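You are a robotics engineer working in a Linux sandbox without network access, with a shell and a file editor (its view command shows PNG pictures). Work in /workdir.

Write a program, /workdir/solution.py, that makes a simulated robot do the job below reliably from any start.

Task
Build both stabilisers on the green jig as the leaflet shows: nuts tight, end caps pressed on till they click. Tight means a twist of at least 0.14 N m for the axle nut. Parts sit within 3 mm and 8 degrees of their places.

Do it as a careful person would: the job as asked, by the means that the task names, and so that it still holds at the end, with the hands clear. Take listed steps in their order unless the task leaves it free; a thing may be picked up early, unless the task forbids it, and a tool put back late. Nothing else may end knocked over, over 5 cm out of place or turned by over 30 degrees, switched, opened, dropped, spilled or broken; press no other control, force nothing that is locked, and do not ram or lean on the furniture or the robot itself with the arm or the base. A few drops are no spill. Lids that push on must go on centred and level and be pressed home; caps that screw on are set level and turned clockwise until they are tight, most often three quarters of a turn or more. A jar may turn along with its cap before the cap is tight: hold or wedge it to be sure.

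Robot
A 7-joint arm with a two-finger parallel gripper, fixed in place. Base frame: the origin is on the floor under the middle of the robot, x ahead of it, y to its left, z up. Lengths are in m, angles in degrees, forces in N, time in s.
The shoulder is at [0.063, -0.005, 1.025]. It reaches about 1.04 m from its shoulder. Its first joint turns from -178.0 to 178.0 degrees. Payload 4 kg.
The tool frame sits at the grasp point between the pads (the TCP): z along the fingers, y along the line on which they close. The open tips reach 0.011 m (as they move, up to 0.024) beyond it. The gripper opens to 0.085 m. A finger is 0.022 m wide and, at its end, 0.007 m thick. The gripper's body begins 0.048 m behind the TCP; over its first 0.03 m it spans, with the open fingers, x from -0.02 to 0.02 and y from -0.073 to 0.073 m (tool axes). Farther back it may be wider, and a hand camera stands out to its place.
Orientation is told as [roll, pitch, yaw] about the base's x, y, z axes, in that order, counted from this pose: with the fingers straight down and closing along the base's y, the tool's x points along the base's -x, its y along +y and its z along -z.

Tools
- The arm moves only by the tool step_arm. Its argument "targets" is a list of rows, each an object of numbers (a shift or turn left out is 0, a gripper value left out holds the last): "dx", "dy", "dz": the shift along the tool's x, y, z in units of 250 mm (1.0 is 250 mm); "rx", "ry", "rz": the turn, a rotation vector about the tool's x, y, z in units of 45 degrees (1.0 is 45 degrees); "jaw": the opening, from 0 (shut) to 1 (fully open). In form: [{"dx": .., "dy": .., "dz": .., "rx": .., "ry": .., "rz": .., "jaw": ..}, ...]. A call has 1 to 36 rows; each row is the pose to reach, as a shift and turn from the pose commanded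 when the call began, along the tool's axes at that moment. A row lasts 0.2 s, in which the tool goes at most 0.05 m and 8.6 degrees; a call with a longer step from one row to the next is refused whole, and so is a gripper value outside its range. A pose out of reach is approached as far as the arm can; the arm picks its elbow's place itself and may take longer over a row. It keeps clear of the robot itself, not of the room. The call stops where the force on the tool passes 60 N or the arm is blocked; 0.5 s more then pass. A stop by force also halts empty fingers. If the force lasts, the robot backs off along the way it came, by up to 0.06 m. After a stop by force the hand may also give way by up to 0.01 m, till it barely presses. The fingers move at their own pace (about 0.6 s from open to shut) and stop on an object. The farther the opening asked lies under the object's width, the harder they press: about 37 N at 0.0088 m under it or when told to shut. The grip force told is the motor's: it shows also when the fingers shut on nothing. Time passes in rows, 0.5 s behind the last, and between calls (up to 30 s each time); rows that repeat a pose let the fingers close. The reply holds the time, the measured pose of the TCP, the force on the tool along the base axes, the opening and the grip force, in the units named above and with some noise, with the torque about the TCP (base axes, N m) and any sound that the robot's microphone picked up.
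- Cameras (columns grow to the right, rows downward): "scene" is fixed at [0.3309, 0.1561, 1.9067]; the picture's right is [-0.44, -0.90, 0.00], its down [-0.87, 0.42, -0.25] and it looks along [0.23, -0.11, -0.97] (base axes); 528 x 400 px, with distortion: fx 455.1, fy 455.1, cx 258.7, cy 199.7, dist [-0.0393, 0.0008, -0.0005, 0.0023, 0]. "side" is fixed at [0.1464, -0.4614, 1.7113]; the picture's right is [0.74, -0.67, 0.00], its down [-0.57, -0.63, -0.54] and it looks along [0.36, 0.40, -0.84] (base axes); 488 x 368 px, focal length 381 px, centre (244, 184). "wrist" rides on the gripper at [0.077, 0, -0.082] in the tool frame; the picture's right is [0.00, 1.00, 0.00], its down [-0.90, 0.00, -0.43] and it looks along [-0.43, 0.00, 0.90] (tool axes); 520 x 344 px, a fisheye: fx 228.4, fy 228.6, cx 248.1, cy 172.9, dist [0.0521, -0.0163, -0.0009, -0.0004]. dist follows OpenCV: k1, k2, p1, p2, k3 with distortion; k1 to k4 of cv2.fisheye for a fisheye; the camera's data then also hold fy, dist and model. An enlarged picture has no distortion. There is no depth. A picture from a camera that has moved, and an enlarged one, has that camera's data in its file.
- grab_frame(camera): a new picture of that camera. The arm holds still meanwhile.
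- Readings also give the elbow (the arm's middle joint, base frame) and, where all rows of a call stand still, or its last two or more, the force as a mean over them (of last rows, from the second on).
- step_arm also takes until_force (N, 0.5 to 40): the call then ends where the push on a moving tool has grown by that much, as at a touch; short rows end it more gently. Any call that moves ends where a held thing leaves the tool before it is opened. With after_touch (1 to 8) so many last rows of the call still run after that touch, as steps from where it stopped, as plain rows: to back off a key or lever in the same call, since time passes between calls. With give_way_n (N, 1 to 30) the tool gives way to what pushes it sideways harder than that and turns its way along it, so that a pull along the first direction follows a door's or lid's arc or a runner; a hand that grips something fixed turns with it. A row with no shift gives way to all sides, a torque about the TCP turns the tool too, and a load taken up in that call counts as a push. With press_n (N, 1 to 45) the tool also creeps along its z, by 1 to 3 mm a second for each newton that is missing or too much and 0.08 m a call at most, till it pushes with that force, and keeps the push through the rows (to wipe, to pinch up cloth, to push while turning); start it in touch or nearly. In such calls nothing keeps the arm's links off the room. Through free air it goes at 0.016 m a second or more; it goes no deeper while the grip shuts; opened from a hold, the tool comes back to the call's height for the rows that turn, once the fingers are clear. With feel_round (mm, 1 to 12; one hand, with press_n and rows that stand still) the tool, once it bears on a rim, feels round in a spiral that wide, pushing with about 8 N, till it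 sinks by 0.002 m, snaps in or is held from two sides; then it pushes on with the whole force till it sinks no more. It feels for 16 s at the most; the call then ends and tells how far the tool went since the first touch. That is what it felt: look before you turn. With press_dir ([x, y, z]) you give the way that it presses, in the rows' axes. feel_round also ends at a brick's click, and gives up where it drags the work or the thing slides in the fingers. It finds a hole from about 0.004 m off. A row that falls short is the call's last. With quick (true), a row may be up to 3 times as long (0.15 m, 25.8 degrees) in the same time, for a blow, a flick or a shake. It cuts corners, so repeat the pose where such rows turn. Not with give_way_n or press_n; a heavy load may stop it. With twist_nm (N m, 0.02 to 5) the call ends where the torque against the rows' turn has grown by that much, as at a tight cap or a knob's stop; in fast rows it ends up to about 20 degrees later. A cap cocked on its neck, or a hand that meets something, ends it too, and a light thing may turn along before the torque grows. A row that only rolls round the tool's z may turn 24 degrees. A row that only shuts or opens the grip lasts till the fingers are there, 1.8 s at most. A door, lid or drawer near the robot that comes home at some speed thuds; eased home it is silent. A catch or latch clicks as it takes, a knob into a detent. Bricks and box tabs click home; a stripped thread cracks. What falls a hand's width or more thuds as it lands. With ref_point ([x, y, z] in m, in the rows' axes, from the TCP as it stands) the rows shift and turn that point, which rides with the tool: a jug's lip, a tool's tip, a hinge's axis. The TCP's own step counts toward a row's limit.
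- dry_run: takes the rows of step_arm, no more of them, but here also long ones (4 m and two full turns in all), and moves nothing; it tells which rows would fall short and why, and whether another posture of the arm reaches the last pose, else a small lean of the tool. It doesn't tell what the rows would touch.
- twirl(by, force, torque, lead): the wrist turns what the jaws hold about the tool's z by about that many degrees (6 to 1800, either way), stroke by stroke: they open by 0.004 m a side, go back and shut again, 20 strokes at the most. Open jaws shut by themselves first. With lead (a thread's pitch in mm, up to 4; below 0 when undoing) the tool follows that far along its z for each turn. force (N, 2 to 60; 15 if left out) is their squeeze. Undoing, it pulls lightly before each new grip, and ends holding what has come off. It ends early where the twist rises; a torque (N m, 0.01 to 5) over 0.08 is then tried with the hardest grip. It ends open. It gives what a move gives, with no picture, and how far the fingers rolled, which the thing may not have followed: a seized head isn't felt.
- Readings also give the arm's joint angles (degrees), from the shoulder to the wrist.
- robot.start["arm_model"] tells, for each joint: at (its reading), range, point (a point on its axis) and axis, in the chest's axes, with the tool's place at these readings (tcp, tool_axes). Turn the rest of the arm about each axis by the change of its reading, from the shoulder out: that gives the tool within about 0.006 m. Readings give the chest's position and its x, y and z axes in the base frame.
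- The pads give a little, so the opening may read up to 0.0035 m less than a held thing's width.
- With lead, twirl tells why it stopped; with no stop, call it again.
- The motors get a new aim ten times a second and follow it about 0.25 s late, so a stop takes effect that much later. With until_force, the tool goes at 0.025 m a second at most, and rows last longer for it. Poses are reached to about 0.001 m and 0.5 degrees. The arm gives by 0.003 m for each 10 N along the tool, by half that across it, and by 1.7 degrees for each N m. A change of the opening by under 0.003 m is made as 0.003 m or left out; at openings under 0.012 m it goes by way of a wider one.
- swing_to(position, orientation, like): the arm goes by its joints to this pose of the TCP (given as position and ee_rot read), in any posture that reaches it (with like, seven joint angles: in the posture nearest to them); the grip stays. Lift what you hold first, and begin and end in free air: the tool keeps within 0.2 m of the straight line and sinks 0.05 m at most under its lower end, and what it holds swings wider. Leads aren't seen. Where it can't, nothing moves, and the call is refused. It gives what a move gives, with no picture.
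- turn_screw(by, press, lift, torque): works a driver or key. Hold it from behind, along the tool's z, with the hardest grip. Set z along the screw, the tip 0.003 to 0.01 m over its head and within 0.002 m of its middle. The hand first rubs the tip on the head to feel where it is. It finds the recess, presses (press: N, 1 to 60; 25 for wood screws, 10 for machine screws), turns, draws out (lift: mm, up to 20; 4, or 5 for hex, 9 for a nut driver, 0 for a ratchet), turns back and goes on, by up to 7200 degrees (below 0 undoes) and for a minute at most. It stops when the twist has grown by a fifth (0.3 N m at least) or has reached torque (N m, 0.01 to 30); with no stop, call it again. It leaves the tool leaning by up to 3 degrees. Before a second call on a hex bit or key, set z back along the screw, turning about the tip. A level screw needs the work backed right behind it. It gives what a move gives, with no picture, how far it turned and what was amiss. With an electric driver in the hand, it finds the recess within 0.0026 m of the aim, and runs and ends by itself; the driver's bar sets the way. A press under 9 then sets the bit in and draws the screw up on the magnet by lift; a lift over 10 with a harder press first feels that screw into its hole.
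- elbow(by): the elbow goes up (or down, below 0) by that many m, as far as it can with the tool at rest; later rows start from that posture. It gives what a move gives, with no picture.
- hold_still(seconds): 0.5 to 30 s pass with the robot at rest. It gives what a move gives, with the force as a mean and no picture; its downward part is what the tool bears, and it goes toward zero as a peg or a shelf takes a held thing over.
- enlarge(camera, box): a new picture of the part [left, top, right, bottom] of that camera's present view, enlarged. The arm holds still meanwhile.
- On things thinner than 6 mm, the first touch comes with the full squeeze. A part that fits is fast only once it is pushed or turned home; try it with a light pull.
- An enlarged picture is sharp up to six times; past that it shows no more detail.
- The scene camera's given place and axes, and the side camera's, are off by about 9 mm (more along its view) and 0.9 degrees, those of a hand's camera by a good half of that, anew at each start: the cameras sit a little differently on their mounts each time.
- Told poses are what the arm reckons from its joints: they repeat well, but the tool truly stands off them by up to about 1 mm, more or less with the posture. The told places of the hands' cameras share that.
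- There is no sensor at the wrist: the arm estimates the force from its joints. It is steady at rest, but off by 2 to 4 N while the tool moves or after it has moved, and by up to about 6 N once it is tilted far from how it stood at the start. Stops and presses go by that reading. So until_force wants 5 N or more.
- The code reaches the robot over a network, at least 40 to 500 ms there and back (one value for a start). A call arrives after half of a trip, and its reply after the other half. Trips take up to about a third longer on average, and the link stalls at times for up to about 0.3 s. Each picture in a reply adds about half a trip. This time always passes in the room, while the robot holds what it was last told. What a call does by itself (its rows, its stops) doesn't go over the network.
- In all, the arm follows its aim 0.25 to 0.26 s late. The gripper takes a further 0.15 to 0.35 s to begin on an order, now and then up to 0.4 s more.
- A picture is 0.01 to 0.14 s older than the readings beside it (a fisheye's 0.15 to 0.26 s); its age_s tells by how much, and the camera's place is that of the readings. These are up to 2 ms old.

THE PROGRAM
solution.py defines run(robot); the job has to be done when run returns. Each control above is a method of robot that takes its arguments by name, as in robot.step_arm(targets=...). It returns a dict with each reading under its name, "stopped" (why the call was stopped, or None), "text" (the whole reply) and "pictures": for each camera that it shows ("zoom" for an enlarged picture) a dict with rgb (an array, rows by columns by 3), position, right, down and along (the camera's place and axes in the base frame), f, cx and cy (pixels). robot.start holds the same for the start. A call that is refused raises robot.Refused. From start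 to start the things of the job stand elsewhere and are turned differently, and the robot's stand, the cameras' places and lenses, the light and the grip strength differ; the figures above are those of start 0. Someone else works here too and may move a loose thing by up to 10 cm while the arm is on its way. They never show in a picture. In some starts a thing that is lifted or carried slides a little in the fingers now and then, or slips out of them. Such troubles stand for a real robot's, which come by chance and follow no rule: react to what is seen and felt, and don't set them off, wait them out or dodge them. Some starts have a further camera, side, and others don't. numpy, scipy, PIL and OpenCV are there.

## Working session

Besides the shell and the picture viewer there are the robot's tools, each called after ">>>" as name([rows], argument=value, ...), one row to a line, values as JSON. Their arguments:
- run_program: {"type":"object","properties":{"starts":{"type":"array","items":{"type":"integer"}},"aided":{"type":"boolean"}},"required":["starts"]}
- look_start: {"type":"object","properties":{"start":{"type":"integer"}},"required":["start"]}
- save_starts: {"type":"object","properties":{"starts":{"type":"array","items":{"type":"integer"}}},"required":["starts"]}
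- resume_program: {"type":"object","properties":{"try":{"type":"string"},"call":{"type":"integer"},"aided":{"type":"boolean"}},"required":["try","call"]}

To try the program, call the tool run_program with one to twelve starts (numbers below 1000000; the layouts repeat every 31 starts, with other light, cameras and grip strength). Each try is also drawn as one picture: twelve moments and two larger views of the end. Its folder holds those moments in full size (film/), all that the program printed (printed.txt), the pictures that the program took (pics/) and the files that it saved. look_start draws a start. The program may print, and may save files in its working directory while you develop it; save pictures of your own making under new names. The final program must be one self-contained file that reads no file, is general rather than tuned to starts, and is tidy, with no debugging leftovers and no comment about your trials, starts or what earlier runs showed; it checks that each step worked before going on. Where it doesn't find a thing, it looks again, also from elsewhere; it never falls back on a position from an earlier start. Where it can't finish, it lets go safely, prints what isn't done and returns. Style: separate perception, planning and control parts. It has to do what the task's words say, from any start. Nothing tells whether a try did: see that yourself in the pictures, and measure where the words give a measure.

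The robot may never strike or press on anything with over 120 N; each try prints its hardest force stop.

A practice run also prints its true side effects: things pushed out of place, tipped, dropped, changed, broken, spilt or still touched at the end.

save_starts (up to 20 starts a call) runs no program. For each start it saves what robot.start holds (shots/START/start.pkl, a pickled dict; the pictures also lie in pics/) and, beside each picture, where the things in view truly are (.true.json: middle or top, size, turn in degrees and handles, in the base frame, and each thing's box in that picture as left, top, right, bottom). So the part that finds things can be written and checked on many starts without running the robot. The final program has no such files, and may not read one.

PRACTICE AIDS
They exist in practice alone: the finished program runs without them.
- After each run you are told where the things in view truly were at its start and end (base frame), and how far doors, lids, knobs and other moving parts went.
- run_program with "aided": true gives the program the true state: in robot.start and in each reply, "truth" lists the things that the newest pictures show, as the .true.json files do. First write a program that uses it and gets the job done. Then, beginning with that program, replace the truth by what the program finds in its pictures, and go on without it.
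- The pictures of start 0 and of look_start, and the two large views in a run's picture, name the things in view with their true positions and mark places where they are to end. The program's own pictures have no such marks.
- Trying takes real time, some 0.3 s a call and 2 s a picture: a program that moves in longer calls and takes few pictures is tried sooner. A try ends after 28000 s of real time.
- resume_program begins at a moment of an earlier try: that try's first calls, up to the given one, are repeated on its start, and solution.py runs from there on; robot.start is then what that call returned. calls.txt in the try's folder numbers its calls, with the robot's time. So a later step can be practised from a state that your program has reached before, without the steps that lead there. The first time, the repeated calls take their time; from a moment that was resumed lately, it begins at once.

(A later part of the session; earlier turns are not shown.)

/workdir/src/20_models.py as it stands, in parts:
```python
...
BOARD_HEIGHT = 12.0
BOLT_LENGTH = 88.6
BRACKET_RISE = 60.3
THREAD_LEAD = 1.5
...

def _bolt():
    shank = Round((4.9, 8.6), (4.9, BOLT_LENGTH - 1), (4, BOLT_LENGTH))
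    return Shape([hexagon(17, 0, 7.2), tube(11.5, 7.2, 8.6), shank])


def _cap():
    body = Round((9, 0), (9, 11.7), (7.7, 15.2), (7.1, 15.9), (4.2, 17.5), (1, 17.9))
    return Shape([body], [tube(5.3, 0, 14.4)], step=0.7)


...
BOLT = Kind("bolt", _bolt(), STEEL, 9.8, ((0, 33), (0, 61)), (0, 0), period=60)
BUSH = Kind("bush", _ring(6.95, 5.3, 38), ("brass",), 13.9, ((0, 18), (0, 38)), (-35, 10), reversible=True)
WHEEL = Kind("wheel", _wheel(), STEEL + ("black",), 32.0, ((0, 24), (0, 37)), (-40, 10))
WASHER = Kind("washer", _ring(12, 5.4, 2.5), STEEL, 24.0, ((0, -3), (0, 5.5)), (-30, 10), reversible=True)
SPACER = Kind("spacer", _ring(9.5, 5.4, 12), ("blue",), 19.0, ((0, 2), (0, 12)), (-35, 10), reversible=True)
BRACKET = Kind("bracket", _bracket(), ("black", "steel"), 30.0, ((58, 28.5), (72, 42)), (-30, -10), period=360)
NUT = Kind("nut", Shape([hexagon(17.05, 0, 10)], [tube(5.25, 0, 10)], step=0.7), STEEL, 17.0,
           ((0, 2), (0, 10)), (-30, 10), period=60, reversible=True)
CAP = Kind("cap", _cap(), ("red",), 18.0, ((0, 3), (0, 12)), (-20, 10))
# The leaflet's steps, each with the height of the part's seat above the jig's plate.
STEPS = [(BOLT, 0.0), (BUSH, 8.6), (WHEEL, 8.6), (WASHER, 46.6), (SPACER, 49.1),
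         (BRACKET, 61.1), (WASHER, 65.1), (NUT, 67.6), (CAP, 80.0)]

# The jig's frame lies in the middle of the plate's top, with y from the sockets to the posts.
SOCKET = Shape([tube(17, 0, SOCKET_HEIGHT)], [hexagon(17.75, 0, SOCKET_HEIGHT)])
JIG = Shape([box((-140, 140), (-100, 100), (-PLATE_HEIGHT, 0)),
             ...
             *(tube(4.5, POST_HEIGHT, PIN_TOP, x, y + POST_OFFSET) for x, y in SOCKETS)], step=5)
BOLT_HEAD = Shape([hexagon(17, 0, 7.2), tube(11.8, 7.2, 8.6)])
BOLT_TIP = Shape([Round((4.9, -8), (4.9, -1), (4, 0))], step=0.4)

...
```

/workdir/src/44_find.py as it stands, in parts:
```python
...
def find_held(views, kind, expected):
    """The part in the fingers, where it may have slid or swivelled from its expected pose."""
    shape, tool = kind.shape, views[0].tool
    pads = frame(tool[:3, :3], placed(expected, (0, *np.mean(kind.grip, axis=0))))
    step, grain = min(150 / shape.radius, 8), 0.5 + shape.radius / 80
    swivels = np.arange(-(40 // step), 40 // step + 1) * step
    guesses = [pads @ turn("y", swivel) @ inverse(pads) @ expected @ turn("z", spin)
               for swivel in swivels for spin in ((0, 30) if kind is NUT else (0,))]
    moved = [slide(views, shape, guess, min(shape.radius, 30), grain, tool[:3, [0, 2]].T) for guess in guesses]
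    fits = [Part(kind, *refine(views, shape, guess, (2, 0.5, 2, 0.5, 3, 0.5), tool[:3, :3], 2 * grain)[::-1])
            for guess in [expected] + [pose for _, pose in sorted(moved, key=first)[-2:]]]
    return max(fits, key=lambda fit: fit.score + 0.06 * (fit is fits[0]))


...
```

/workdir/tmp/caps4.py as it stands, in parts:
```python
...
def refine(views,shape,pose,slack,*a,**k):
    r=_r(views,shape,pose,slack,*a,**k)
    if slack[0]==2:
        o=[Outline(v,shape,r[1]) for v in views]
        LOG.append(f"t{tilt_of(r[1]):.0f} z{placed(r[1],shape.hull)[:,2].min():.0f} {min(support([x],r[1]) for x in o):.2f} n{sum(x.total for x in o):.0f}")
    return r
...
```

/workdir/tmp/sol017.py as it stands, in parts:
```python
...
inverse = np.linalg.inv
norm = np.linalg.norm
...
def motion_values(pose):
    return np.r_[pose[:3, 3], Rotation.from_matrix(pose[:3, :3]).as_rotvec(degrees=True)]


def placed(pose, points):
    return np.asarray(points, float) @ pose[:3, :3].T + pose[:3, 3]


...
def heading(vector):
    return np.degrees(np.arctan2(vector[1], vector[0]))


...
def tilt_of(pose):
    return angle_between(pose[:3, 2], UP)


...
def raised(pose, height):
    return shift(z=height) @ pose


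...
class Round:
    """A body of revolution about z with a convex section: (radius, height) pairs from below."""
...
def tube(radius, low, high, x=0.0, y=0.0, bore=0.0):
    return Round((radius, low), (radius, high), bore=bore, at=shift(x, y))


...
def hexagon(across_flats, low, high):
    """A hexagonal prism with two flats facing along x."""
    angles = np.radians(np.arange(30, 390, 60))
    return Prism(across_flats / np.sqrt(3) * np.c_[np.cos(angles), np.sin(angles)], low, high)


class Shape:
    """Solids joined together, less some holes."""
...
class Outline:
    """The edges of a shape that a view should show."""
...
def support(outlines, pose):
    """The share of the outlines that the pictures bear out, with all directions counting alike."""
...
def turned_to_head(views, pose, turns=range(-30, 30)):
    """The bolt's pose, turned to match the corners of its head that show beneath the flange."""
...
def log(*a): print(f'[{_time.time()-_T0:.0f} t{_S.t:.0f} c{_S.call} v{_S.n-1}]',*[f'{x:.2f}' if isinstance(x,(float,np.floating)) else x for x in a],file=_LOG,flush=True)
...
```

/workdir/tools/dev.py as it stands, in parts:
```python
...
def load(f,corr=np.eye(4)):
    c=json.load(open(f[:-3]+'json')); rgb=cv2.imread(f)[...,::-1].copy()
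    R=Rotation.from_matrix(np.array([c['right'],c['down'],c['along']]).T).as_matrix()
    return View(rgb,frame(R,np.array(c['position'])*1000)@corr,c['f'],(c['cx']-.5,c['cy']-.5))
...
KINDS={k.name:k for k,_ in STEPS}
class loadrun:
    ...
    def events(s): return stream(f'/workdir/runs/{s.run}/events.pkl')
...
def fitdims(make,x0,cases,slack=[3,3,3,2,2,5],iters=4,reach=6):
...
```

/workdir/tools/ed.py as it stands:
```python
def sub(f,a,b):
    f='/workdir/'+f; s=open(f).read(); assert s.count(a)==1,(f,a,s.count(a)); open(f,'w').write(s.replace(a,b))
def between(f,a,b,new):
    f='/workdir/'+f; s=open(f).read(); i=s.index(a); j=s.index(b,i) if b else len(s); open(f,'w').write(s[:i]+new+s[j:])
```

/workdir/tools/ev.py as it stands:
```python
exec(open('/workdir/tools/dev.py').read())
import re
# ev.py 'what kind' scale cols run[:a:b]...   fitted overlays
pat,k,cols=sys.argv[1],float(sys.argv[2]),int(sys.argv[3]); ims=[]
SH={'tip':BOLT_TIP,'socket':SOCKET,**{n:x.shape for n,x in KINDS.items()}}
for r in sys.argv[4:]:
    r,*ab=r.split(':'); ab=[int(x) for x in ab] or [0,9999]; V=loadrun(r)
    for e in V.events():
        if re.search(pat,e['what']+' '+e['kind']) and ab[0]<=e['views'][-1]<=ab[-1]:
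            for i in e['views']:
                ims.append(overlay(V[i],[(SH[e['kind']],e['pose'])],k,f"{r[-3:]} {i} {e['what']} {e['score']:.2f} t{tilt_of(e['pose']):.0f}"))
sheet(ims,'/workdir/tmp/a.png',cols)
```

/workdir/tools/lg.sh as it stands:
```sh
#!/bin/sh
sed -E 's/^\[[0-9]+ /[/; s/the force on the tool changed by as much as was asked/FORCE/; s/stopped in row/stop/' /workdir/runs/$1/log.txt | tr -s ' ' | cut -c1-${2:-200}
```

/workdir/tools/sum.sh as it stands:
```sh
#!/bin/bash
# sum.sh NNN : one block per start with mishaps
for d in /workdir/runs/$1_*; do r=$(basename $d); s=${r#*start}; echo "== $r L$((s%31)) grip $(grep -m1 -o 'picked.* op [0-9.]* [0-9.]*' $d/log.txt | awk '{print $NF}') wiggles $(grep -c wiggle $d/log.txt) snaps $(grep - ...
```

View /workdir/tmp/a.png

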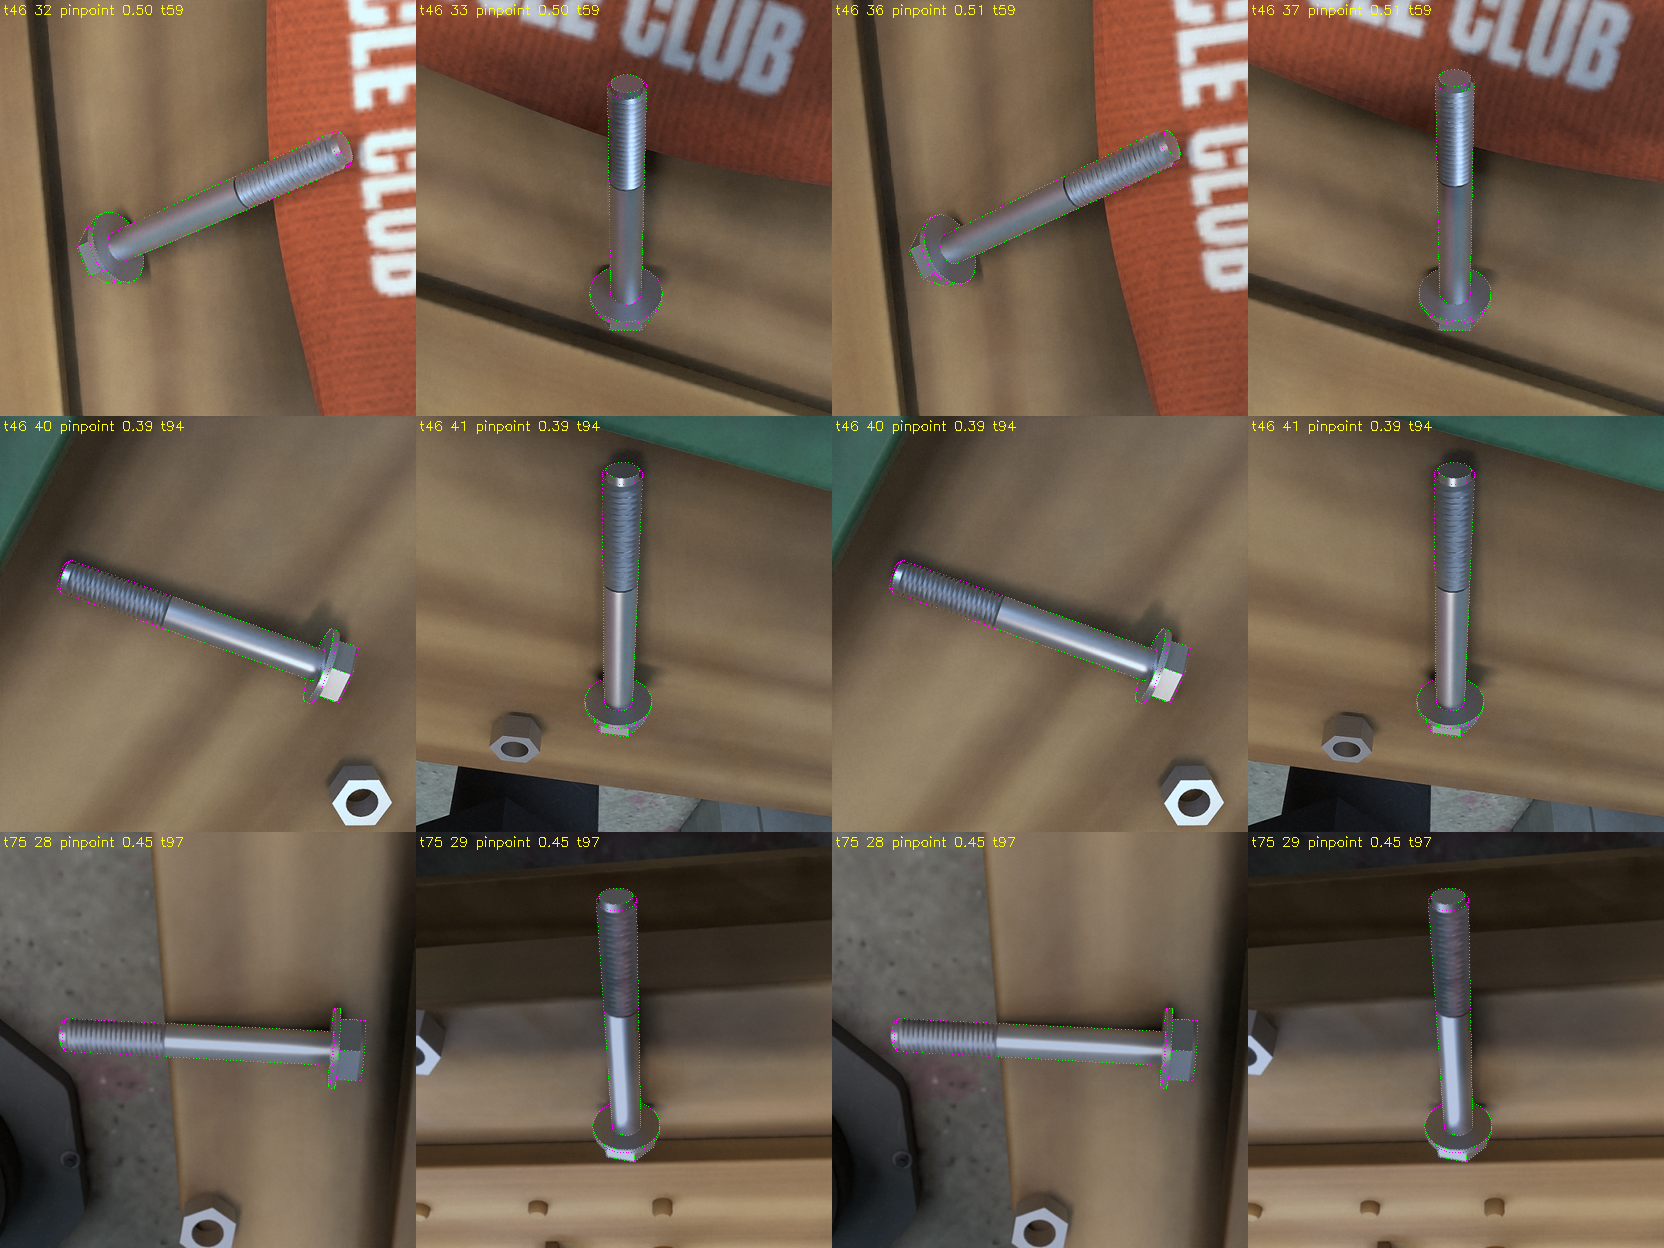

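```bash
cd /workdir && cat > tmp/bolt3.py <<'E'
exec(open('/workdir/tools/dev.py').read())
cases=[]
for r,ids in (('017_start46',(32,40)),('017_start75',(28,))):
    V=loadrun(r)
    for n in ids:
        e=[e for e in V.events() if e['kind']=='bolt' and e['what']=='pinpoint' and e['views'][0]==n][-1]
        cases+=[([V[i]],e['pose']) for i in e['views']]
def make(af,h,R,f,r,L,c,rt): return Shape([hexagon(af,0,h),tube(R,h,f),Round((r,f),(r,L-c),(rt,L))],step=.3)
x,poses=fitdims(make,[17,6.8,11.5,8.2,4.9,88.2,1,4],cases,slack=[.6,.6,.3,1,1,1],reach=5)
print(x)
S=make(*x)
for (vs,_),p in zip(cases,poses): print([round(support([Outline(v,S,p)],p),2) for v in vs],tilt_of(p),placed(p,S.hull)[:,2].min())
E
python tmp/bolt3.py; tools/lg.sh 017_start36 160 | sed -n '/v25\]/,/v33\]/p' | grep -v "head \|socket\| tip " | head -30;  echo; tools/lg.sh 017_start46 160 | sed -n '/v53\]/,/v76\]/p' | grep -v "head \|socket" | head -90
```

```text
[16.96  6.14 11.45  8.19  4.86 88.13  1.46  3.96]
[np.float64(0.55)] 58.41033988358371 738.8711321119922
[np.float64(0.57)] 58.4648997290588 739.4322020676673
[np.float64(0.56)] 94.8031079223401 738.6442855527066
[np.float64(0.63)] 94.9726513875772 738.6877132686545
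[np.float64(0.52)] 97.94821581978185 734.2995523696967
[np.float64(0.66)] 97.39643718658047 735.4050074136891
[t117 c62 v25] pinpoint bolt 0.73@238,-238 z -21.12 [-0.1 -0.2 0.6]
[t130 c68 v25] picked lean -0.20 [-0.5 -0. 57.3] op 9.60 30.00 [ 36.6 34.9 11.6 103.2 -9.7 42.6 1.7]
[t135 c71 v26] held bolt 0.36 [10.4 0. 17. 0.1 24. -0. ]
[t135 c72 v27] MISHAP the bolt has swivelled in the fingers
[t142 c75 v28] held bolt 0.56 [-10.2 -0.3 18.1 0.4 -22.7 -0.1]
[t149 c78 v29] let go at [ 0. -139.7 -22.1] tilt 0.16 [ 2.3 -1.6 3.1]
[t153 c80 v29] set down bolt 1.00@0,-140
[t153 c80 v29] FIT bolt left
[t156 c83 v30] onbolt bolt 0.09 [ 1.1 -2.4 2.7 -0.8 0.7 0. ]
[t156 c83 v30] MISHAP the bolt is not on the jig
[t156 c83 v30] FIT bolt left
[t159 c87 v32] found 2 views 2 spacer 0.76@-87,-225 bolt 0.73@0,-138
[t169 c93 v34] pinpoint bolt 0.67@0,-138 z -21.13 [-0.2 -0.1 0.4]
[t181 c99 v34] picked lean -0.20 [-0.7 0. 57.4] op 9.60 29.90 [57.9 44.4 2. 82.1 -1.8 53.5 -0.8]
[t185 c102 v35] held bolt 0.50 [-0.5 -0.3 1. -0.1 0.4 -0. ]
[t197 c108 v36] wiggle 0.60 3 dz -3.00 [-0.2 0.9 0.7]
[t197 c108 v36] enter True [ 0.1 -0.5 -4.6] [-0.2 0.9 0.7]
[t198 c109 v36] let go at [-71.8 -48.6 0.6] tilt 0.15 [ 0.4 -1.6 3.6]
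[t204 c114 v37] onbolt bolt 0.73 [ 0.3 -0.1 1.1 0. -0.2 0.1]
[t204 c114 v37] FIT bolt right
[t213 c120 v39] pinpoint bolt 0.48@-450,-16 z -19.53 [-0.4 -0.4 2.5]
[t224 c125 v39] picked lean -30.00 [-23.3 -0. 52.9] op 9.60 29.10 [81.9 71.9 -9. 29.2 4.5 49.5 7.7]
[t234 c128 v40] held bolt 0.56 [-0.6 -0.1 1. -0.1 0.1 -0.1]
[t242 c131 v41] let go at [ 0.5 -139.6 -21.5] tilt 0.39 [ 1.1 -1. 3.7]
[t245 c133 v41] set down bolt 1.00@0,-140
[t256 c139 v43] pinpoint bolt 0.69@0,-139 z -21.59 [1.1 0.2 0.4]
[t268 c145 v43] picked lean -0.10 [-0. -0. 57.4] op 9.60 29.70 [55.7 44.5 -1.7 82.4 1.4 53.1 -5.3]
[t272 c148 v44] held bolt 0.52 [-0.7 -0.3 0.4 -0. 0.3 0. ]
[t279 c153 v45] enter True [-0.5 -0.8 -4.8] [ 1.3 -0.9 -0.5]
[t280 c154 v45] let go at [ 72.1 -48.8 0.5] tilt 0.34 [ 0.7 -0.9 2.1]

[t398 c187 v53] tip 0.53 [-0. 0.]
[t398 c187 v53] onbolt bolt 0.78 [-0.4 -0.9 -1.3 -0.1 -0.1 0. ]
[t398 c187 v53] FIT bush left
[t412 c193 v55] pinpoint bush 0.84@-339,-124 z -8.91 [0.5 0.5 1. ]
[t423 c198 v55] picked lean 0.30 [-0.3 0. 42.8] op 14.00 32.10 [ 73.6 59.5 -26.2 55.3 23.7 69.9 -11.8]
[t427 c201 v56] held bush 0.68 [ 0.4 0.1 0.7 0.4 -0.3 -0. ]
[t427 c201 v56] tip 0.47 [-0.5 -0.6]
[t434 c205 v56] enter True [-0.4 0.1 -4.8] [-1.3 -0.1 -1.7]
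[t436 c206 v56] said: stop 1: FORCE; the commanded pose now lies on the row's line, as far along as the tool got [-0.7 0.5 -0.6] op 14.00
[t438 c207 v56] let go at [-71.5 -48.8 58. ] tilt 0.31 [-0.6 0.7 -0.3]
[t444 c212 v57] tip 0.16 [-0.4 -1.1]
[t444 c212 v57] onbolt bush 0.93 [ 0.7 -0.1 50.2 -0.2 0. -0. ]
[t444 c212 v57] MISHAP the bush is stuck above its seat
[t444 c212 v57] FIT bush left
[t456 c218 v59] pinpoint bush 0.89@-71,-48 z 58.13 [ 0. -0.1 -0.2]
[t474 c224 v59] picked lean -0.10 [-0.3 0. 42.4] op 14.00 31.20 [ 55.1 45.8 -6.1 66.5 4.8 68. -77.6]
[t478 c227 v60] held bush 0.65 [-0.4 0.1 0.4 0.2 -0.3 0. ]
[t478 c227 v60] tip 0.48 [-0.3 -0.9]
[t485 c231 v60] enter True [-0.3 0.2 -5.3] [-1.6 -0.3 -1.7]
[t489 c232 v60] let go at [-72.1 -48.7 9.8] tilt 0.25 [-1.5 -0.6 1.8]
[t495 c237 v61] tip 0.50 [-0.5 -1.3]
[t495 c237 v61] onbolt bush 0.83 [ 0.2 -0.4 1.4 -0.2 -0.1 -0. ]
[t495 c237 v61] FIT bush right
[t506 c243 v63] pinpoint bush 0.75@344,-115 z -9.52 [0.2 0.5 0.5]
[t516 c248 v63] picked lean -0.30 [-0.3 0. 43.4] op 13.50 31.50 [ 13.4 49.4 -5.4 72.9 5.3 58.4 -31.5]
[t521 c251 v64] held bush 0.66 [-0.2 0.1 -0. 0.4 -0.4 0. ]
[t521 c251 v64] tip 0.46 [-0.1 0.2]
[t528 c255 v64] enter True [-0.1 -0.2 -4.5] [-0.3 0.7 -1.3]
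[t532 c256 v64] let go at [ 71.7 -47.8 9.9] tilt 0.10 [-1.6 0.5 1. ]
[t538 c261 v65] tip 0.46 [-0. 0.1]
[t538 c261 v65] onbolt bush 0.77 [ 0.8 0.2 3.3 -0.4 0.2 0.6]
[t538 c261 v65] FIT wheel left
[t549 c267 v67] pinpoint wheel 0.73/t8@-523,-99 z -12.84 [0.6 0.7 0.6]
[t569 c272 v67] picked lean -24.90 [-18.4 0. 46.7] op 31.20 32.20 [ 84.7 70.9 -28.8 30.7 23.3 65.2 20.2]
[t575 c275 v68] held wheel 0.78 [ 1.1 0.6 -0.4 -0.5 -0.1 -0.2]
[t583 c279 v68] enter True [ 0.7 -0.1 -4.5] [-1.3 -0.4 -2.2]
[t594 c283 v68] wiggle 0.60 0 dz -0.10 [-1. 0.2 8.3]
[t599 c284 v68] wiggle 1.10 0 dz -0.10 [-1.3 0.7 5.8]
[t604 c285 v68] wiggle 1.70 0 dz 0.00 [-0.9 1.4 6.1]
[t604 c285 v68] enter False [1.4 0.8 1.8] [-0.9 1.4 6.1]
[t611 c289 v69] held wheel 0.77 [ 0.6 -0.2 0.3 0.3 1.4 0.1]
[t619 c293 v69] enter True [ 0.2 -0.4 -4.4] [-0.5 0. -2.8]
[t630 c297 v69] wiggle 0.60 0 dz -0.10 [-1.2 -0.9 6.7]
[t635 c298 v69] wiggle 1.10 0 dz 0.00 [-2.3 -1. 6.4]
[t640 c299 v69] wiggle 1.70 0 dz -0.10 [-2.1 -0.4 7.5]
[t640 c299 v69] enter False [1. 0.9 1.9] [-2.1 -0.4 7.5]
[t647 c303 v70] held wheel 0.77 [ 0.5 -0.1 0.2 0.1 1.1 0. ]
[t655 c307 v70] enter True [ 0.1 0.3 -4.3] [-1.1 0.5 -1.3]
[t666 c311 v70] wiggle 0.60 0 dz -0.10 [-0.9 -0.1 7.8]
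[t671 c312 v70] wiggle 1.10 0 dz 0.00 [-0.6 0.7 6.8]
[t676 c313 v70] wiggle 1.70 0 dz -0.10 [-0.6 -0.6 6.6]
[t676 c313 v70] enter False [0.6 1.1 1.9] [-0.6 -0.6 6.6]
[t680 c314 v70] MISHAP the wheel would not go on
[t685 c317 v71] held wheel 0.76 [ 0. -0.1 0. 0. 0.1 0. ]
[t691 c319 v71] let go at [-220.3 59.5 -21.1] tilt 0.11 [-0.6 0.6 -1.6]
[t694 c321 v71] set down wheel 1.00@-220,60
[t694 c321 v71] FIT wheel left
[t698 c324 v72] tip 0.59 [-0.7 -1.2]
[t698 c324 v72] onbolt wheel 0.06 [0.9 2.4 1.3 1.3 0.2 0. ]
[t698 c324 v72] MISHAP the wheel is not on the jig
[t698 c324 v72] FIT wheel left
[t702 c328 v74] found 2 views 0 
[t711 c334 v76] pinpoint wheel 0.77@-219,59 z -20.94 [ 0.2 -1.1 1.1]
```

```bash
cd /workdir && cat > tools/wig.py <<'E'
import glob,re,sys,collections
for f in sorted(glob.glob(f'/workdir/runs/{sys.argv[1]}_*/log.txt')):
    out=[];n=0;k='';i=0;st=[];ph=''
    for l in open(f):
        if 'FIT' in l: k=l.split()[-2]; ph='pick'
        if 'picked' in l: ph='carry'
        if ' held ' in l: i=0
        if 'wiggle' in l: n+=1
        if 'let go' in l: ph='after'
        if 'set down' in l: ph='pick'
        if ' enter ' in l:
            i+=1; ph='in'
            if n or 'False' in l: out.append(f"{k}{i}:{n}{'' if 'True' in l else 'F'}")
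            n=0
        if 'said' in l and not (ph=='after' and k in('nut','cap')): st.append(f"{k}/{ph}/{re.search(r' (c\d+)',l)[1]}/"+('force' if 'force on the tool changed' in l else l.split('said:')[1][1:22]))
    print(f.split('/')[-2][-7:],' '.join(out),'||',' '.join(st[:9]))
E
python tools/wig.py 017; python tools/ev.py 'held (bolt|wheel)' .75 4 017_start36:26:35 017_start46:68:70 017_start75:51:52
```

```text
start31  || //c16/out of reach, approac nut/in/c427/force nut/in/c469/force
start32 wheel2:1 || nut/pick/c420/force nut/carry/c439/out of reach, approac nut/in/c447/force nut/in/c489/force
start33 wheel2:3F wheel2:3F cap1:3F cap1:3F cap1:3F cap1:3F cap1:0F || bush/in/c149/force wheel/in/c181/out of reach, approac spacer/in/c330/force nut/in/c459/force nut/in/c501/force cap/carry/c661/force cap/pick/c665/out of reach, approac cap/pick/c675/force cap/pick/c702/force
start36 bolt1:1 wheel2:3F || nut/in/c510/force nut/in/c552/force
start37 bolt1:1 bolt1:2 cap1:2 || wheel/after/c182/out of reach, approac nut/in/c432/force nut/in/c474/force
start38 bolt1:1 || nut/in/c519/force nut/in/c561/force
start41 cap1:3F || washer/in/c252/force spacer/carry/c283/out of reach, approac nut/in/c458/force nut/in/c500/force cap/pick/c595/out of reach, approac
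start45 wheel2:2 || bolt/carry/c68/stopped in row 16: th spacer/carry/c263/heard: thud | stopped spacer/in/c310/force nut/in/c437/force nut/in/c479/force
start46 bolt1:1 wheel2:3F wheel2:3F wheel2:3F wheel2:3F wheel2:3 || bolt/pick/c88/force bolt/carry/c130/out of reach, approac bolt/pick/c136/out of reach, approac bush/in/c206/force spacer/carry/c497/out of reach, approac nut/in/c646/force nut/carry/c684/out of reach, approac nut/in/c708/force
start49 bolt1:1 wheel2:1 wheel2:3 || wheel/carry/c165/stopped in row 8: the washer/in/c401/force nut/in/c451/force nut/in/c493/force
start50  || 
start75 wheel2:3F wheel2:3F wheel2:3F || bush/in/c168/force wheel/in/c260/force nut/in/c516/force nut/in/c574/force
```

View /workdir/tmp/a.png

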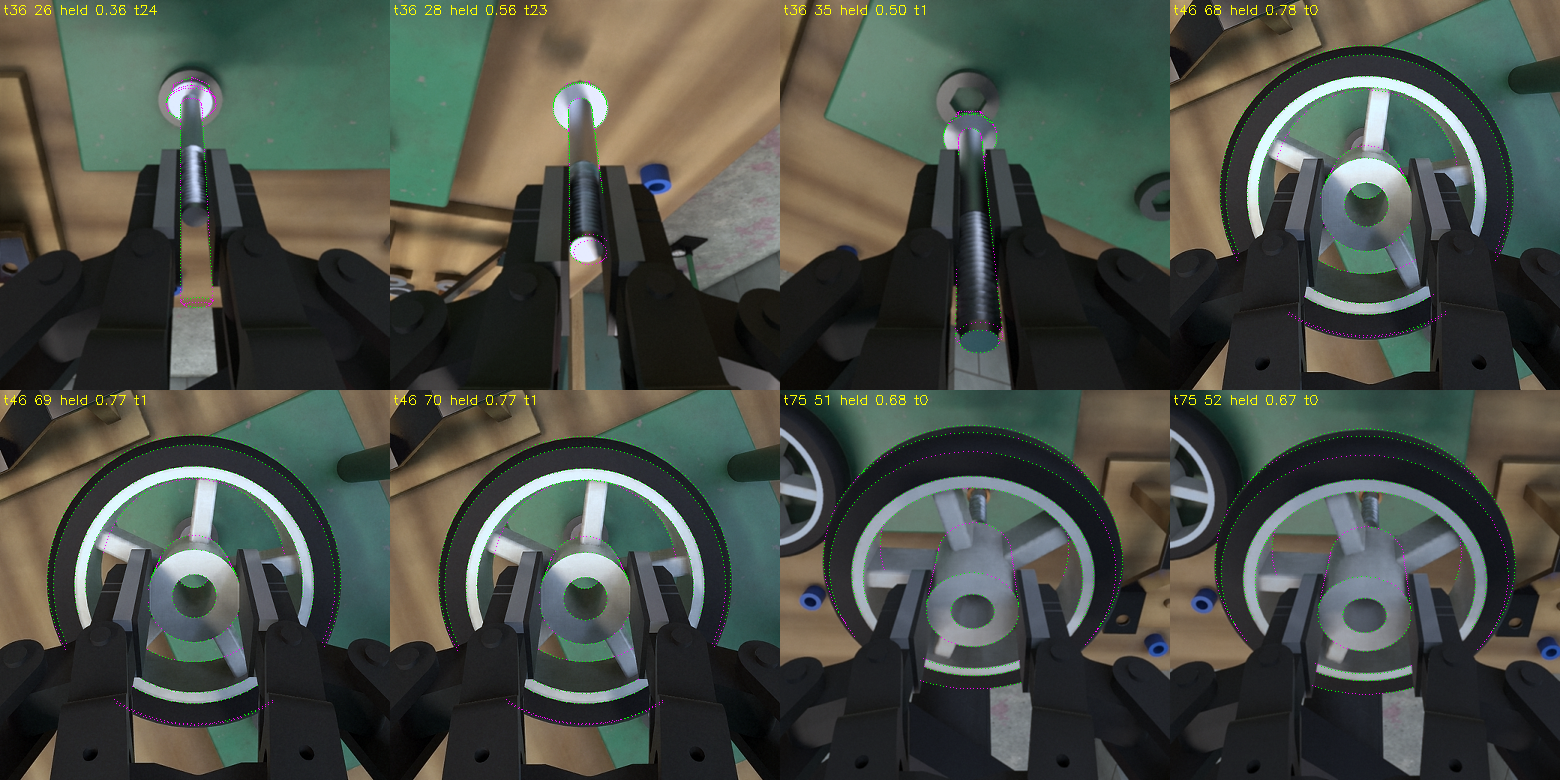

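```bash
cd /workdir && for x in 31:c16 32:c420 32:c439 33:c181 37:c182 41:c283 41:c595 46:c497 46:c684 45:c68 49:c165 75:c260; do echo "== $x"; tools/lg.sh 017_start${x%:*} 190 | grep -B1 -A2 -m1 " ${x#*:} .*said"; done; tools/lg.sh 017_start41 150 | grep -B7 -A5 "enter False"
```

```text
== 31:c16
[t8 c2 v-1] unwind [ 62.8 16.9 0. 85.5 0. 77.6 117.2] [63.3 14. 0.5 94.3 0.2 46.7 -0.2]
[t29 c16 v4] said: out of reach, approached as far as the arm can: row 1 [1.2 2.3 1.8] op 85.30
[t29 c16 v4] elbow [ 46.8 46.5 51.7 71.1 -26.1 73.7 -65.5] [ 31. 40.4 17.8 69.6 -1.6 70.3 -82.7]
[t42 c26 v8] cal 8 [-0.5 -1. -4.6 -0.1 -0.1 0.4] 0.07
== 32:c420
[t653 c417 v83] pinpoint nut 0.79@-240,-170 z -9.88 [-0.3 0.6 0.1]
[t660 c420 v83] said: stop 1: FORCE; the commanded pose now lies on the row's line, as far along as the tool got [-1.1 0. 3.9] op 33.10
[t662 c423 v83] MISHAP the fingers missed the nut
[t662 c423 v83] FIT nut left
== 32:c439
[t685 c438 v87] picked lean 0.20 [ 0.8 0. 28.7] op 17.20 38.70 [ 59.8 54.9 -54.5 92.6 50.4 60. 107. ]
[t687 c439 v87] said: out of reach, approached as far as the arm can: row 1 [-2.1 -0.4 1.8] op 17.20
[t687 c439 v87] elbow [ 59.8 54.9 -54.5 92.6 50.4 60. 107. ] [ 80. 42.7 -15.9 93.6 15.2 45.9 134.3]
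[t694 c442 v88] held nut 0.66 [-0.5 -0.3 -0.2 -0.3 0.1 0.4]
== 33:c181
[t367 c179 v44] enter False [1.1 1.6 1.4] [-0.1 -0.8 13.5]
[t374 c181 v44] said: out of reach, approached as far as the arm can: row 1 [-0.1 -1.1 -1.4] op 30.40
[t374 c181 v44] elbow [ 23.1 37.3 -51.6 96.2 17.3 46.8 42.6] [ 44.1 28.4 -16.3 97. -13.2 46.3 68.7]
[t376 c184 v45] held wheel 0.76 [-0.2 -0.1 0.1 0.1 1. 0. ]
== 37:c182
[t360 c179 v43] let go at [-71.5 -49.5 11.4] tilt 0.05 [ 1.1 -0.9 -1.3]
[t366 c182 v43] said: out of reach, approached as far as the arm can: row 1 [ 0. -0.3 -0.6] op 44.00
[t366 c182 v43] elbow [ 59.1 61.5 52.2 67.5 -4.2 59.8 -83.3] [ 46.7 54.7 21.8 66.6 25.9 63.1 -102.2]
[t370 c185 v44] tip 0.59 [-0.5 -0.4]
== 41:c283
[t461 c282 v63] held spacer 0.83 [-1. 0.3 0.2 -0.1 0.8 -0.2]
[t465 c283 v63] said: out of reach, approached as far as the arm can: row 1 [ 1.5 -3.4 -0.7] op 17.70
[t465 c283 v63] elbow [-35. 85.1 -53.5 46.9 -2.7 83.3 111.3] [-24.9 77.1 -16.3 47.2 -37.4 89.7 127.3]
[t468 c285 v63] let go at [ 380.2 -160.3 -5.2] tilt 2.05 [ 2.1 -2.8 1.8]
== 41:c595
[t1328 c594 v108] set down cap 1.00@379,-160
[t1331 c595 v108] said: out of reach, approached as far as the arm can: row 1 [ 0.2 -2. -1.4] op 31.70
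[t1331 c595 v108] elbow [-38.9 80.5 -53. 56.4 -6. 75.3 109.5] [-26.2 71.1 -14.3 57.2 -42.4 84.1 128.6]
[t1338 c601 v110] pinpoint cap 0.54@381,-161 z -10.52 [ 0.3 -2.4 -1.4]
== 46:c497
[t1053 c496 v102] held spacer 0.82 [ 0.6 0.4 -1.2 -0.3 -0.9 -0.5]
[t1060 c497 v102] said: out of reach, approached as far as the arm can: row 1 [ 1.8 0.9 -2.3] op 17.50
[t1060 c497 v102] elbow [ -9.5 87.2 -63.1 53.6 4.2 49. 90.9] [ 3.7 74.7 -16.8 54.6 -53.1 59.5 117.9]
[t1064 c499 v102] let go at [220.4 100.8 -11.9] tilt 0.87 [0.9 0. 3.2]
== 46:c684
[t1584 c683 v130] held nut 0.39 [ 0.8 0.3 -1.4 0.1 0.7 -0.1]
[t1588 c684 v130] said: out of reach, approached as far as the arm can: row 1 [ 1.4 1.9 -2.1] op 19.20
[t1588 c684 v130] elbow [ -7. 83.1 -51.8 57.2 -13.9 51.4 103.5] [ 9.9 72.8 -4.2 58. -65.6 68.5 125.7]
[t1594 c686 v130] let go at [180.7 79.8 -15.9] tilt 7.50 [ 0.8 -0.1 -1.2]
== 45:c68
[t118 c67 v25] picked lean -0.00 [ 0.1 0. 57.5] op 9.60 30.00 [91.2 51.7 -0.4 66.2 0.3 62.2 3.7]
[t123 c68 v25] said: stop 16: the held thing left the tool; the commanded pose is now the measured one [ 1.6 -1.6 2.8] op 0.00
[t123 c68 v25] MISHAP the bolt slipped out of the fingers
[t123 c68 v25] FIT bolt left
== 49:c165
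[t275 c164 v42] picked lean -20.06 [-16.5 0. 47.4] op 30.70 23.70 [ 52.6 66.7 -22.9 36.6 18.2 72. 23.9]
[t277 c165 v42] said: stop 8: the held thing left the tool; the commanded pose is now the measured one [-1.3 -1.1 -0.5] op 0.00
[t277 c165 v42] MISHAP the wheel slipped out of the fingers
[t277 c165 v42] FIT wheel left
== 75:c260
[t472 c258 v54] held wheel 0.68 [-0. 0. 0. -0. 0. 0.]
[t477 c260 v54] said: stop 1: FORCE; the commanded pose now lies on the row's line, as far along as the tool got [-0.7 0.5 2.8] op 32.00
[t478 c261 v54] let go at [220.1 59.5 -21.2] tilt 0.31 [-0.8 0.4 1.4]
[t481 c263 v54] set down wheel 1.00@220,60
[t1338 c601 v110] pinpoint cap 0.54@381,-161 z -10.52 [ 0.3 -2.4 -1.4]
[t1347 c606 v110] picked lean -0.20 [ 0.1 -0. 26.7] op 17.70 16.90 [ 22. 53.9 32.1 72.8 -29.2 61.2 21.3]
[t1351 c609 v111] held cap 0.42 [ 3.3 0.1 -11.5 -0.1 -21.6 -0. ]
[t1351 c609 v111] tip 0.39 [-0.6 -0.6]
[t1362 c614 v111] wiggle 0.60 0 dz -0.30 [ 2.2 0.2 12.5]
[t1368 c615 v111] wiggle 1.10 0 dz 0.00 [ 2.1 1.9 10.9]
[t1372 c616 v111] wiggle 1.70 0 dz -0.20 [ 3.1 1.1 10.7]
[t1372 c616 v111] enter False [1.8 1.3 0.9] [ 3.1 1.1 10.7]
[t1378 c620 v112] held cap 0.61 [-5.2 0.3 8.8 0.1 12.5 0. ]
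[t1378 c620 v112] tip 0.35 [-1.6 -0.9]
[t1383 c624 v112] enter True [ 0.3 0.7 -4.7] [0.1 0.2 0.5]
[t1384 c625 v112] let go at [ 71.3 -49.1 81. ] tilt 0.30 [1.3 0.3 1.6]
[t1388 c628 v112] said: out of reach, approached as far as the arm can: row 1 [ 1.2 0.3 -0.1] op 30.40
```

```bash
cd /workdir && for s in 37 49 75; do echo == $s; tools/lg.sh 017_start$s 260 | sed -n '/FIT nut right/,/FIT cap left/p' | grep -v "pinpoint\|picked\|held\| tip \|enter" | sed 's/the commanded pose.*got//' | head -22; done
```

```text
== 37
[t1053 c455 v85] FIT nut right
[t1089 c474 v88] said: stop 1: FORCE;  [ 1.3 -1.5 0.9] op 16.70
[t1090 c475 v88] let go at [ 72.4 -48.1 77.9] tilt 0.18 [ 2.1 -0.9 0.4]
[t1097 c480 v89] onbolt nut 0.83 [-0.1 0.3 9.9 -0.1 0.3 -0.2]
[t1166 c484 v89] said: fingers rolled: 900.0 | strokes: 6 [0.5 0.6 0. ] op 26.00
[t1166 c484 v89] twirled 1800 0.20 False
[t1237 c486 v89] said: fingers rolled: 900.0 | strokes: 6 [ 0.1 -1.2 -0.9] op 26.00
[t1237 c486 v89] twirled 1800 0.20 False
[t1287 c488 v89] said: fingers rolled: 363.0 | strokes: 5 | stopped: the twist at the wrist rose to the torque asked for [0.6 0.1 0.1] op 26.00
[t1287 c488 v89] twirled 1800 0.20 True
[t1300 c490 v89] said: fingers rolled: 2.0 | strokes: 2 | stopped: the twist at the wrist rose to the torque asked for [ 0.1 -0.7 -1.1] op 26.40
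[t1300 c490 v89] twirled 30 0.40 True
[t1308 c492 v89] said: fingers rolled: 30.0 | strokes: 1 [ 0.2 -1.1 -0.8] op 26.40
[t1308 c492 v89] twirled 30 0.40 False
[t1315 c497 v90] onbolt nut 0.81 [-0.1 0. 1.5 -0. 0.1 28.4]
[t1315 c497 v90] FIT cap left
== 49
[t947 c474 v90] FIT nut right
[t978 c493 v93] said: stop 1: FORCE;  [ 1.4 -0.9 -0.4] op 16.60
[t979 c494 v93] let go at [ 72.2 -48.2 77.4] tilt 0.20 [ 1.2 -0.7 -0.5]
[t984 c499 v94] onbolt nut 0.81 [ 0. 0.2 9. 0.2 0.5 -0.2]
[t1051 c503 v94] said: fingers rolled: 920.0 | strokes: 6 [-2. 0.1 -1.7] op 25.90
[t1051 c503 v94] twirled 1800 0.20 False
[t1122 c505 v94] said: fingers rolled: 900.0 | strokes: 6 [-1.7 1.2 -1.9] op 26.20
[t1122 c505 v94] twirled 1800 0.20 False
[t1163 c507 v94] said: fingers rolled: 322.0 | strokes: 4 | stopped: the twist at the wrist rose to the torque asked for [0.6 0.1 0.4] op 26.20
[t1163 c507 v94] twirled 1800 0.20 True
[t1170 c509 v94] said: fingers rolled: 30.0 | strokes: 1 [-0.8 1.2 -2.1] op 26.20
[t1170 c509 v94] twirled 30 0.40 False
[t1176 c511 v94] said: fingers rolled: 30.0 | strokes: 1 [-1.7 0. -2.1] op 30.10
[t1176 c511 v94] twirled 30 0.40 False
[t1180 c514 v94] said: out of reach, approached as far as the arm can: row 1 [-0.1 0.1 -2.5] op 30.10
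[t1180 c514 v94] elbow [ 45.6 40.9 66.5 96.7 -39.9 69.4 -170.3] [ 41.9 37.2 58. 96.4 -34.2 66. -175.4]
[t1187 c517 v95] onbolt nut 0.82 [-0.5 -0. 1. 0. 0.2 32.7]
[t1187 c517 v95] FIT cap left
== 75
[t1074 c539 v98] FIT nut right
[t1094 c551 v100] MISHAP the fingers missed the nut
[t1094 c551 v100] FIT nut right
[t1098 c555 v102] found 2 views 1 nut 0.62@522,-152
[t1127 c574 v105] said: stop 1: FORCE;  [-0.6 1.4 2.9] op 16.80
[t1128 c575 v105] let go at [ 72.3 -48.1 77.7] tilt 0.30 [-0.7 1.1 3.2]
[t1133 c580 v106] onbolt nut 0.81 [ 0.3 0.5 10.7 0.2 0.1 -0.5]
[t1201 c584 v106] said: fingers rolled: 910.0 | strokes: 6 [0.2 2.4 0.9] op 26.00
[t1201 c584 v106] twirled 1800 0.20 False
[t1272 c586 v106] said: fingers rolled: 900.0 | strokes: 6 [-1.3 1.3 0.1] op 26.00
[t1272 c586 v106] twirled 1800 0.20 False
[t1311 c588 v106] said: fingers rolled: 321.0 | strokes: 4 | stopped: the twist at the wrist rose to the torque asked for [ 0.1 -0.1 0.9] op 26.00
[t1311 c588 v106] twirled 1800 0.20 True
[t1318 c590 v106] said: fingers rolled: 30.0 | strokes: 1 [-1.1 0.3 0.8] op 29.20
[t1318 c590 v106] twirled 30 0.40 False
[t1331 c592 v106] said: fingers rolled: 30.0 | strokes: 1 [-0.9 1.1 1. ] op 29.60
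[t1331 c592 v106] twirled 30 0.40 False
[t1339 c597 v107] onbolt nut 0.68 [ 0.2 0.2 1.9 0. 0. 13.4]
[t1339 c597 v107] FIT cap left
```

```bash
cd /workdir && tools/sum.sh 017 0 | grep ==; for d in runs/012_*; do echo $d $(grep -m1 -o 'picked.* op [0-9.]* [0-9.]*' $d/log.txt | awk '{print $NF}'); done; grep -h "twirl\|fingers rolled" runs/017_*/log.txt | grep -o "strokes: [0-9]* |.*" | cut -d'|' -f2 | cut -d'[' -f1 | sort | uniq -c; grep -l -i "18\.[0-9]" runs/011_*/printed.txt | head; head -c 600 runs/011_start45/log.txt
```

```text
== 017_start31 L0 grip 39.20 wiggles 0 snaps 2 stagings 0 [3404 t1226 c557 v100] END
== 017_start32 L1 grip 37.50 wiggles 1 snaps 2 stagings 0 [3395 t1257 c577 v105] END
== 017_start33 L2 grip 32.70 wiggles 18 snaps 1 stagings 6 [4591 t2117 c873 v161] END
== 017_start36 L5 grip 30.00 wiggles 4 snaps 2 stagings 2 [3639 t1468 c640 v119] END
== 017_start37 L6 grip 36.00 wiggles 5 snaps 2 stagings 0 [3619 t1441 c564 v100] END
== 017_start38 L7 grip 35.60 wiggles 1 snaps 2 stagings 2 [3570 t1364 c650 v125] END
== 017_start41 L10 grip 45.20 wiggles 3 snaps 2 stagings 3 [3702 t1404 c640 v114] END
== 017_start45 L14 grip 30.00 wiggles 2 snaps 2 stagings 1 [3550 t1314 c586 v106] END
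== 017_start46 L15 grip 31.70 wiggles 16 snaps 2 stagings 5 [4318 t1982 c797 v145] END
== 017_start49 L18 grip 23.90 wiggles 5 snaps 2 stagings 0 [3487 t1284 c582 v105] END
== 017_start50 L19 grip  wiggles 0 snaps 0 stagings 0 [593 t242 c129 v47] END
== 017_start75 L13 grip 36.80 wiggles 9 snaps 2 stagings 2 [3886 t1427 c663 v117] END
runs/012_start34 29.00
runs/012_start40 43.50
runs/012_start44 37.50
runs/012_start46 31.30
     39  stopped: the twist at the wrist rose to the torque asked for 
[36] (8, np.float64(0.06939485230535752)) [ 2.75 -3.34 -3.72 -0.21 -0.05  0.14] [ 0.46 -0.3   7.24 -0.    0.   -0.23] [456.13 555.51 762.2 ] [144.07   0.     0.46]
[68] 24.0
```

```bash
cd /workdir && tail -qn1 runs/011_*/log.txt | tr '\n' ' '; ls -d runs/011_* | tr '\n' ' '; echo; grep -l "finger_force\|squeeze" exp/*.py; grep -n "squeeze\|set_jaws" exp/e*.py | tail -5; cat runs/011_start49/calls.txt | tail -3 | cut -c1-200
```

```text
[69] 30.7 [63] 28.1 [84] 25.8 [69] 24.2 [78] 28.9 [64] 28.8 [66] 36.0 [68] 30.5 [68] 24.0 [71] 24.7 [64] 18.6 runs/011_start31 runs/011_start32 runs/011_start33 runs/011_start36 runs/011_start37 runs/011_start38 runs/011_start41 runs/011_start44 runs/011_start45 runs/011_start46 runs/011_start49 
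exp/devhead.py
exp/s1.py
49 54.1 s step_arm
50 55.3 s hold_still
51 55.4 s enlarge
```

```bash
cd /workdir && python - <<'E'
exec(open('/workdir/tools/ed.py').read())
import re
m='src/20_models.py'
sub(m,'BOLT_LENGTH = 88.6\n','TIP_HEIGHT = 89.0  # of a bolt in its socket\n')
between(m,'def _bolt():','def _cap','''def _bolt():
    return Shape([hexagon(17, 0, 6.1), tube(11.5, 6.1, 8.1), Round((4.9, 8.1), (4.9, 86.7), (4, 88))])


''')
between(m,'STEPS = [','\n# The jig','''STEPS = [(BOLT, 1.0), (BUSH, 9.1), (WHEEL, 9.1), (WASHER, 47.1), (SPACER, 49.6),
         (BRACKET, 61.6), (WASHER, 65.6), (NUT, 68.1), (CAP, 80.0)]
''')
sub(m,'BOLT_HEAD = Shape([hexagon(17, 0, 7.2), tube(11.8, 7.2, 8.6)])','BOLT_HEAD = Shape([hexagon(17, 0, 6.1), tube(11.6, 6.1, 8.1)])')
sub(m,'(4.9, -1), (4, 0))','(4.9, -1.3), (4, 0))')
for f in ('40_scene','65_cell','70_job'):
    p=f'/workdir/src/{f}.py'; s=open(p).read().replace('BOLT_LENGTH','TIP_HEIGHT'); open(p,'w').write(s)
sub('src/44_find.py','min(shape.radius, 30)','min(shape.radius + 4, 45)')
E
grep -n "TIP_HEIGHT\|seat(0)" src/*; cat > tmp/hh.py <<'E'
exec(open('/workdir/tools/dev.py').read())
out=[]
for d in sorted(glob.glob(f'/workdir/runs/{sys.argv[2]}_*'))[int(sys.argv[1])::2]:
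    r=os.path.basename(d); V=loadrun(r)
    for e in V.events():
        if e['what']=='held':
            k=KINDS[e['kind']]; vs=[V[i] for i in e['views']]
            p=find_held(vs,k,e['guess']); T=inverse(vs[0].tool)
            dv=(T@p.pose-T@e['guess'])[:3,3]; ang=motion_values(T@p.pose@inverse(T@e['guess']))[4]
            s=f"{r[-2:]}/{e['views'][0]}:{e['score']:.2f}>{p.score:.2f}"+(f"[{dv[0]:.0f},{dv[2]:.0f},{ang:.0f}]" if norm(dv)>2.5 or abs(ang)>3 else '')
            if k is BOLT: s+=f"h{heading((inverse(e['guess'])@turned_to_head([V[e['views'][0]+1]],p.pose))[:3,0]):.0f}"
            out.append((k.name,s,p.score))
        if e['what']=='tip':
            v=V[e['views'][0]]; sc=refine([v],BOLT_TIP,raised(e['pose'],.4),(2,2,0,0,0,0))[0]; out.append(('tip',f"{r[-2:]}/{e['views'][0]}:{e['score']:.2f}>{sc:.2f}",sc))
pickle.dump(out,open(f'/workdir/tmp/pp{sys.argv[1]}.pkl','wb'))
E
cat > tmp/hs.py <<'E'
import pickle,numpy as np
o=sum((pickle.load(open(f'/workdir/tmp/pp{i}.pkl','rb')) for i in (0,1)),[])
for k in sorted({x[0] for x in o}):
    s=sorted([x for x in o if x[0]==k],key=lambda x:x[2]); print(k,len(s),'med',round(np.median([x[2] for x in s]),2),' '.join(x[1].replace('0.','.') for i,x in enumerate(s) if i<5 or '[' in x[1] or k=='bolt'))
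E
export OMP_NUM_THREADS=1; time (python tmp/hh.py 0 017 & python tmp/hh.py 1 017; wait); python tmp/hs.py
```

```text
src/20_models.py:19:TIP_HEIGHT = 89.0  # of a bolt in its socket
src/40_scene.py:27:        return raised(self.tip, height - TIP_HEIGHT)
src/65_cell.py:91:            scene.stations = [Station(name, socket, raised(socket, TIP_HEIGHT))
src/70_job.py:155:                station.tip = raised(socket, TIP_HEIGHT)
src/70_job.py:181:        rims = {BOLT: [SOCKET_HEIGHT], WHEEL: [TIP_HEIGHT, height + BUSH.height],
src/70_job.py:182:                BRACKET: [TIP_HEIGHT, PIN_TOP - BRACKET_RISE]}.get(held.kind, [TIP_HEIGHT])
src/70_job.py:205:        self.travel(self.over_bolt(station, TIP_HEIGHT + 50 + 0.5 * kind.shape.radius))
src/70_job.py:211:            view.screens.append((BOLT.shape, station.seat(0)))
src/70_job.py:212:        part = find_on_bolt(view, kind, seat, (SOCKET_HEIGHT if kind is BOLT else TIP_HEIGHT - height) + 2)
bolt 28 med 0.51 36/26:.36>.32[-3,31,-25]h-32 41/30:.38>.38h-2 38/35:.50>.40h-1 41/25:.39>.45h5 33/31:.53>.46h-0 49/30:.46>.47h9 75/34:.47>.47h13 32/26:.48>.48h24 36/35:.50>.49h24 45/29:.50>.50h-1 37/25:.50>.50h6 46/46:.51>.50h22 36/44:.52>.50h-26 32/31:.51>.51h-22 38/40:.52>.51h-30 75/25:.50>.52h-30 38/44:.52>.52h-20 36/28:.56>.53[-10,17,-23]h23 49/25:.52>.54h-6 46/51:.53>.54h-0 31/30:.53>.54h8 46/38:.54>.54h-1 33/26:.55>.55h9 31/25:.54>.58h24 75/30:.60>.58h7 36/40:.56>.58h-30 37/30:.58>.59h-20 46/42:.67>.62h-12
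bracket 22 med 0.77 36/86:.72>.72 36/82:.73>.73 41/74:.73>.73 38/89:.74>.74 41/78:.75>.75 45/74:.79>.79[-1,7,0]
bush 23 med 0.66 37/39:.56>.56 75/43:.58>.58 36/53:.60>.60 33/40:.61>.61 41/35:.61>.61
cap 37 med 0.66 33/101:.34>.30[-12,12,37] 41/111:.42>.43[2,-8,-14] 33/110:.47>.49 31/93:.38>.52 31/98:.44>.54 33/108:.57>.54[1,-5,-5] 33/158:.55>.56[5,-8,-22] 33/152:.61>.56[-7,-2,-2] 41/112:.61>.60[-4,7,14] 33/159:.61>.62[4,-11,-17] 41/105:.68>.67[-6,8,41] 33/109:.64>.70[1,20,-21] 33/111:.66>.71[4,-5,-7] 45/96:.55>.74[1,-3,-7] 33/160:.79>.77[-5,2,-10]
nut 24 med 0.69 46/130:.39>.39 38/105:.44>.44 75/96:.59>.59 46/133:.60>.60 75/105:.61>.61 46/125:.74>.74[1,-2,0]
spacer 24 med 0.69 41/66:.58>.58 32/60:.60>.60 41/70:.61>.61 32/64:.63>.63 37/59:.64>.64
tip 363 med 0.46 32/72:.00>.03 49/72:.00>.03 33/74:.00>.03 45/70:.00>.04 33/70:.00>.04
washer 44 med 0.75 37/51:.68>.68 37/79:.69>.69 36/70:.70>.70 32/52:.70>.70 41/82:.71>.71 32/76:.79>.79[-3,-0,1]
wheel 34 med 0.71 41/47:.64>.64 32/44:.65>.65 75/60:.67>.67 75/52:.67>.67 75/47:.67>.67
real	1m31.249s
user	2m49.379s
sys	0m7.876s
```

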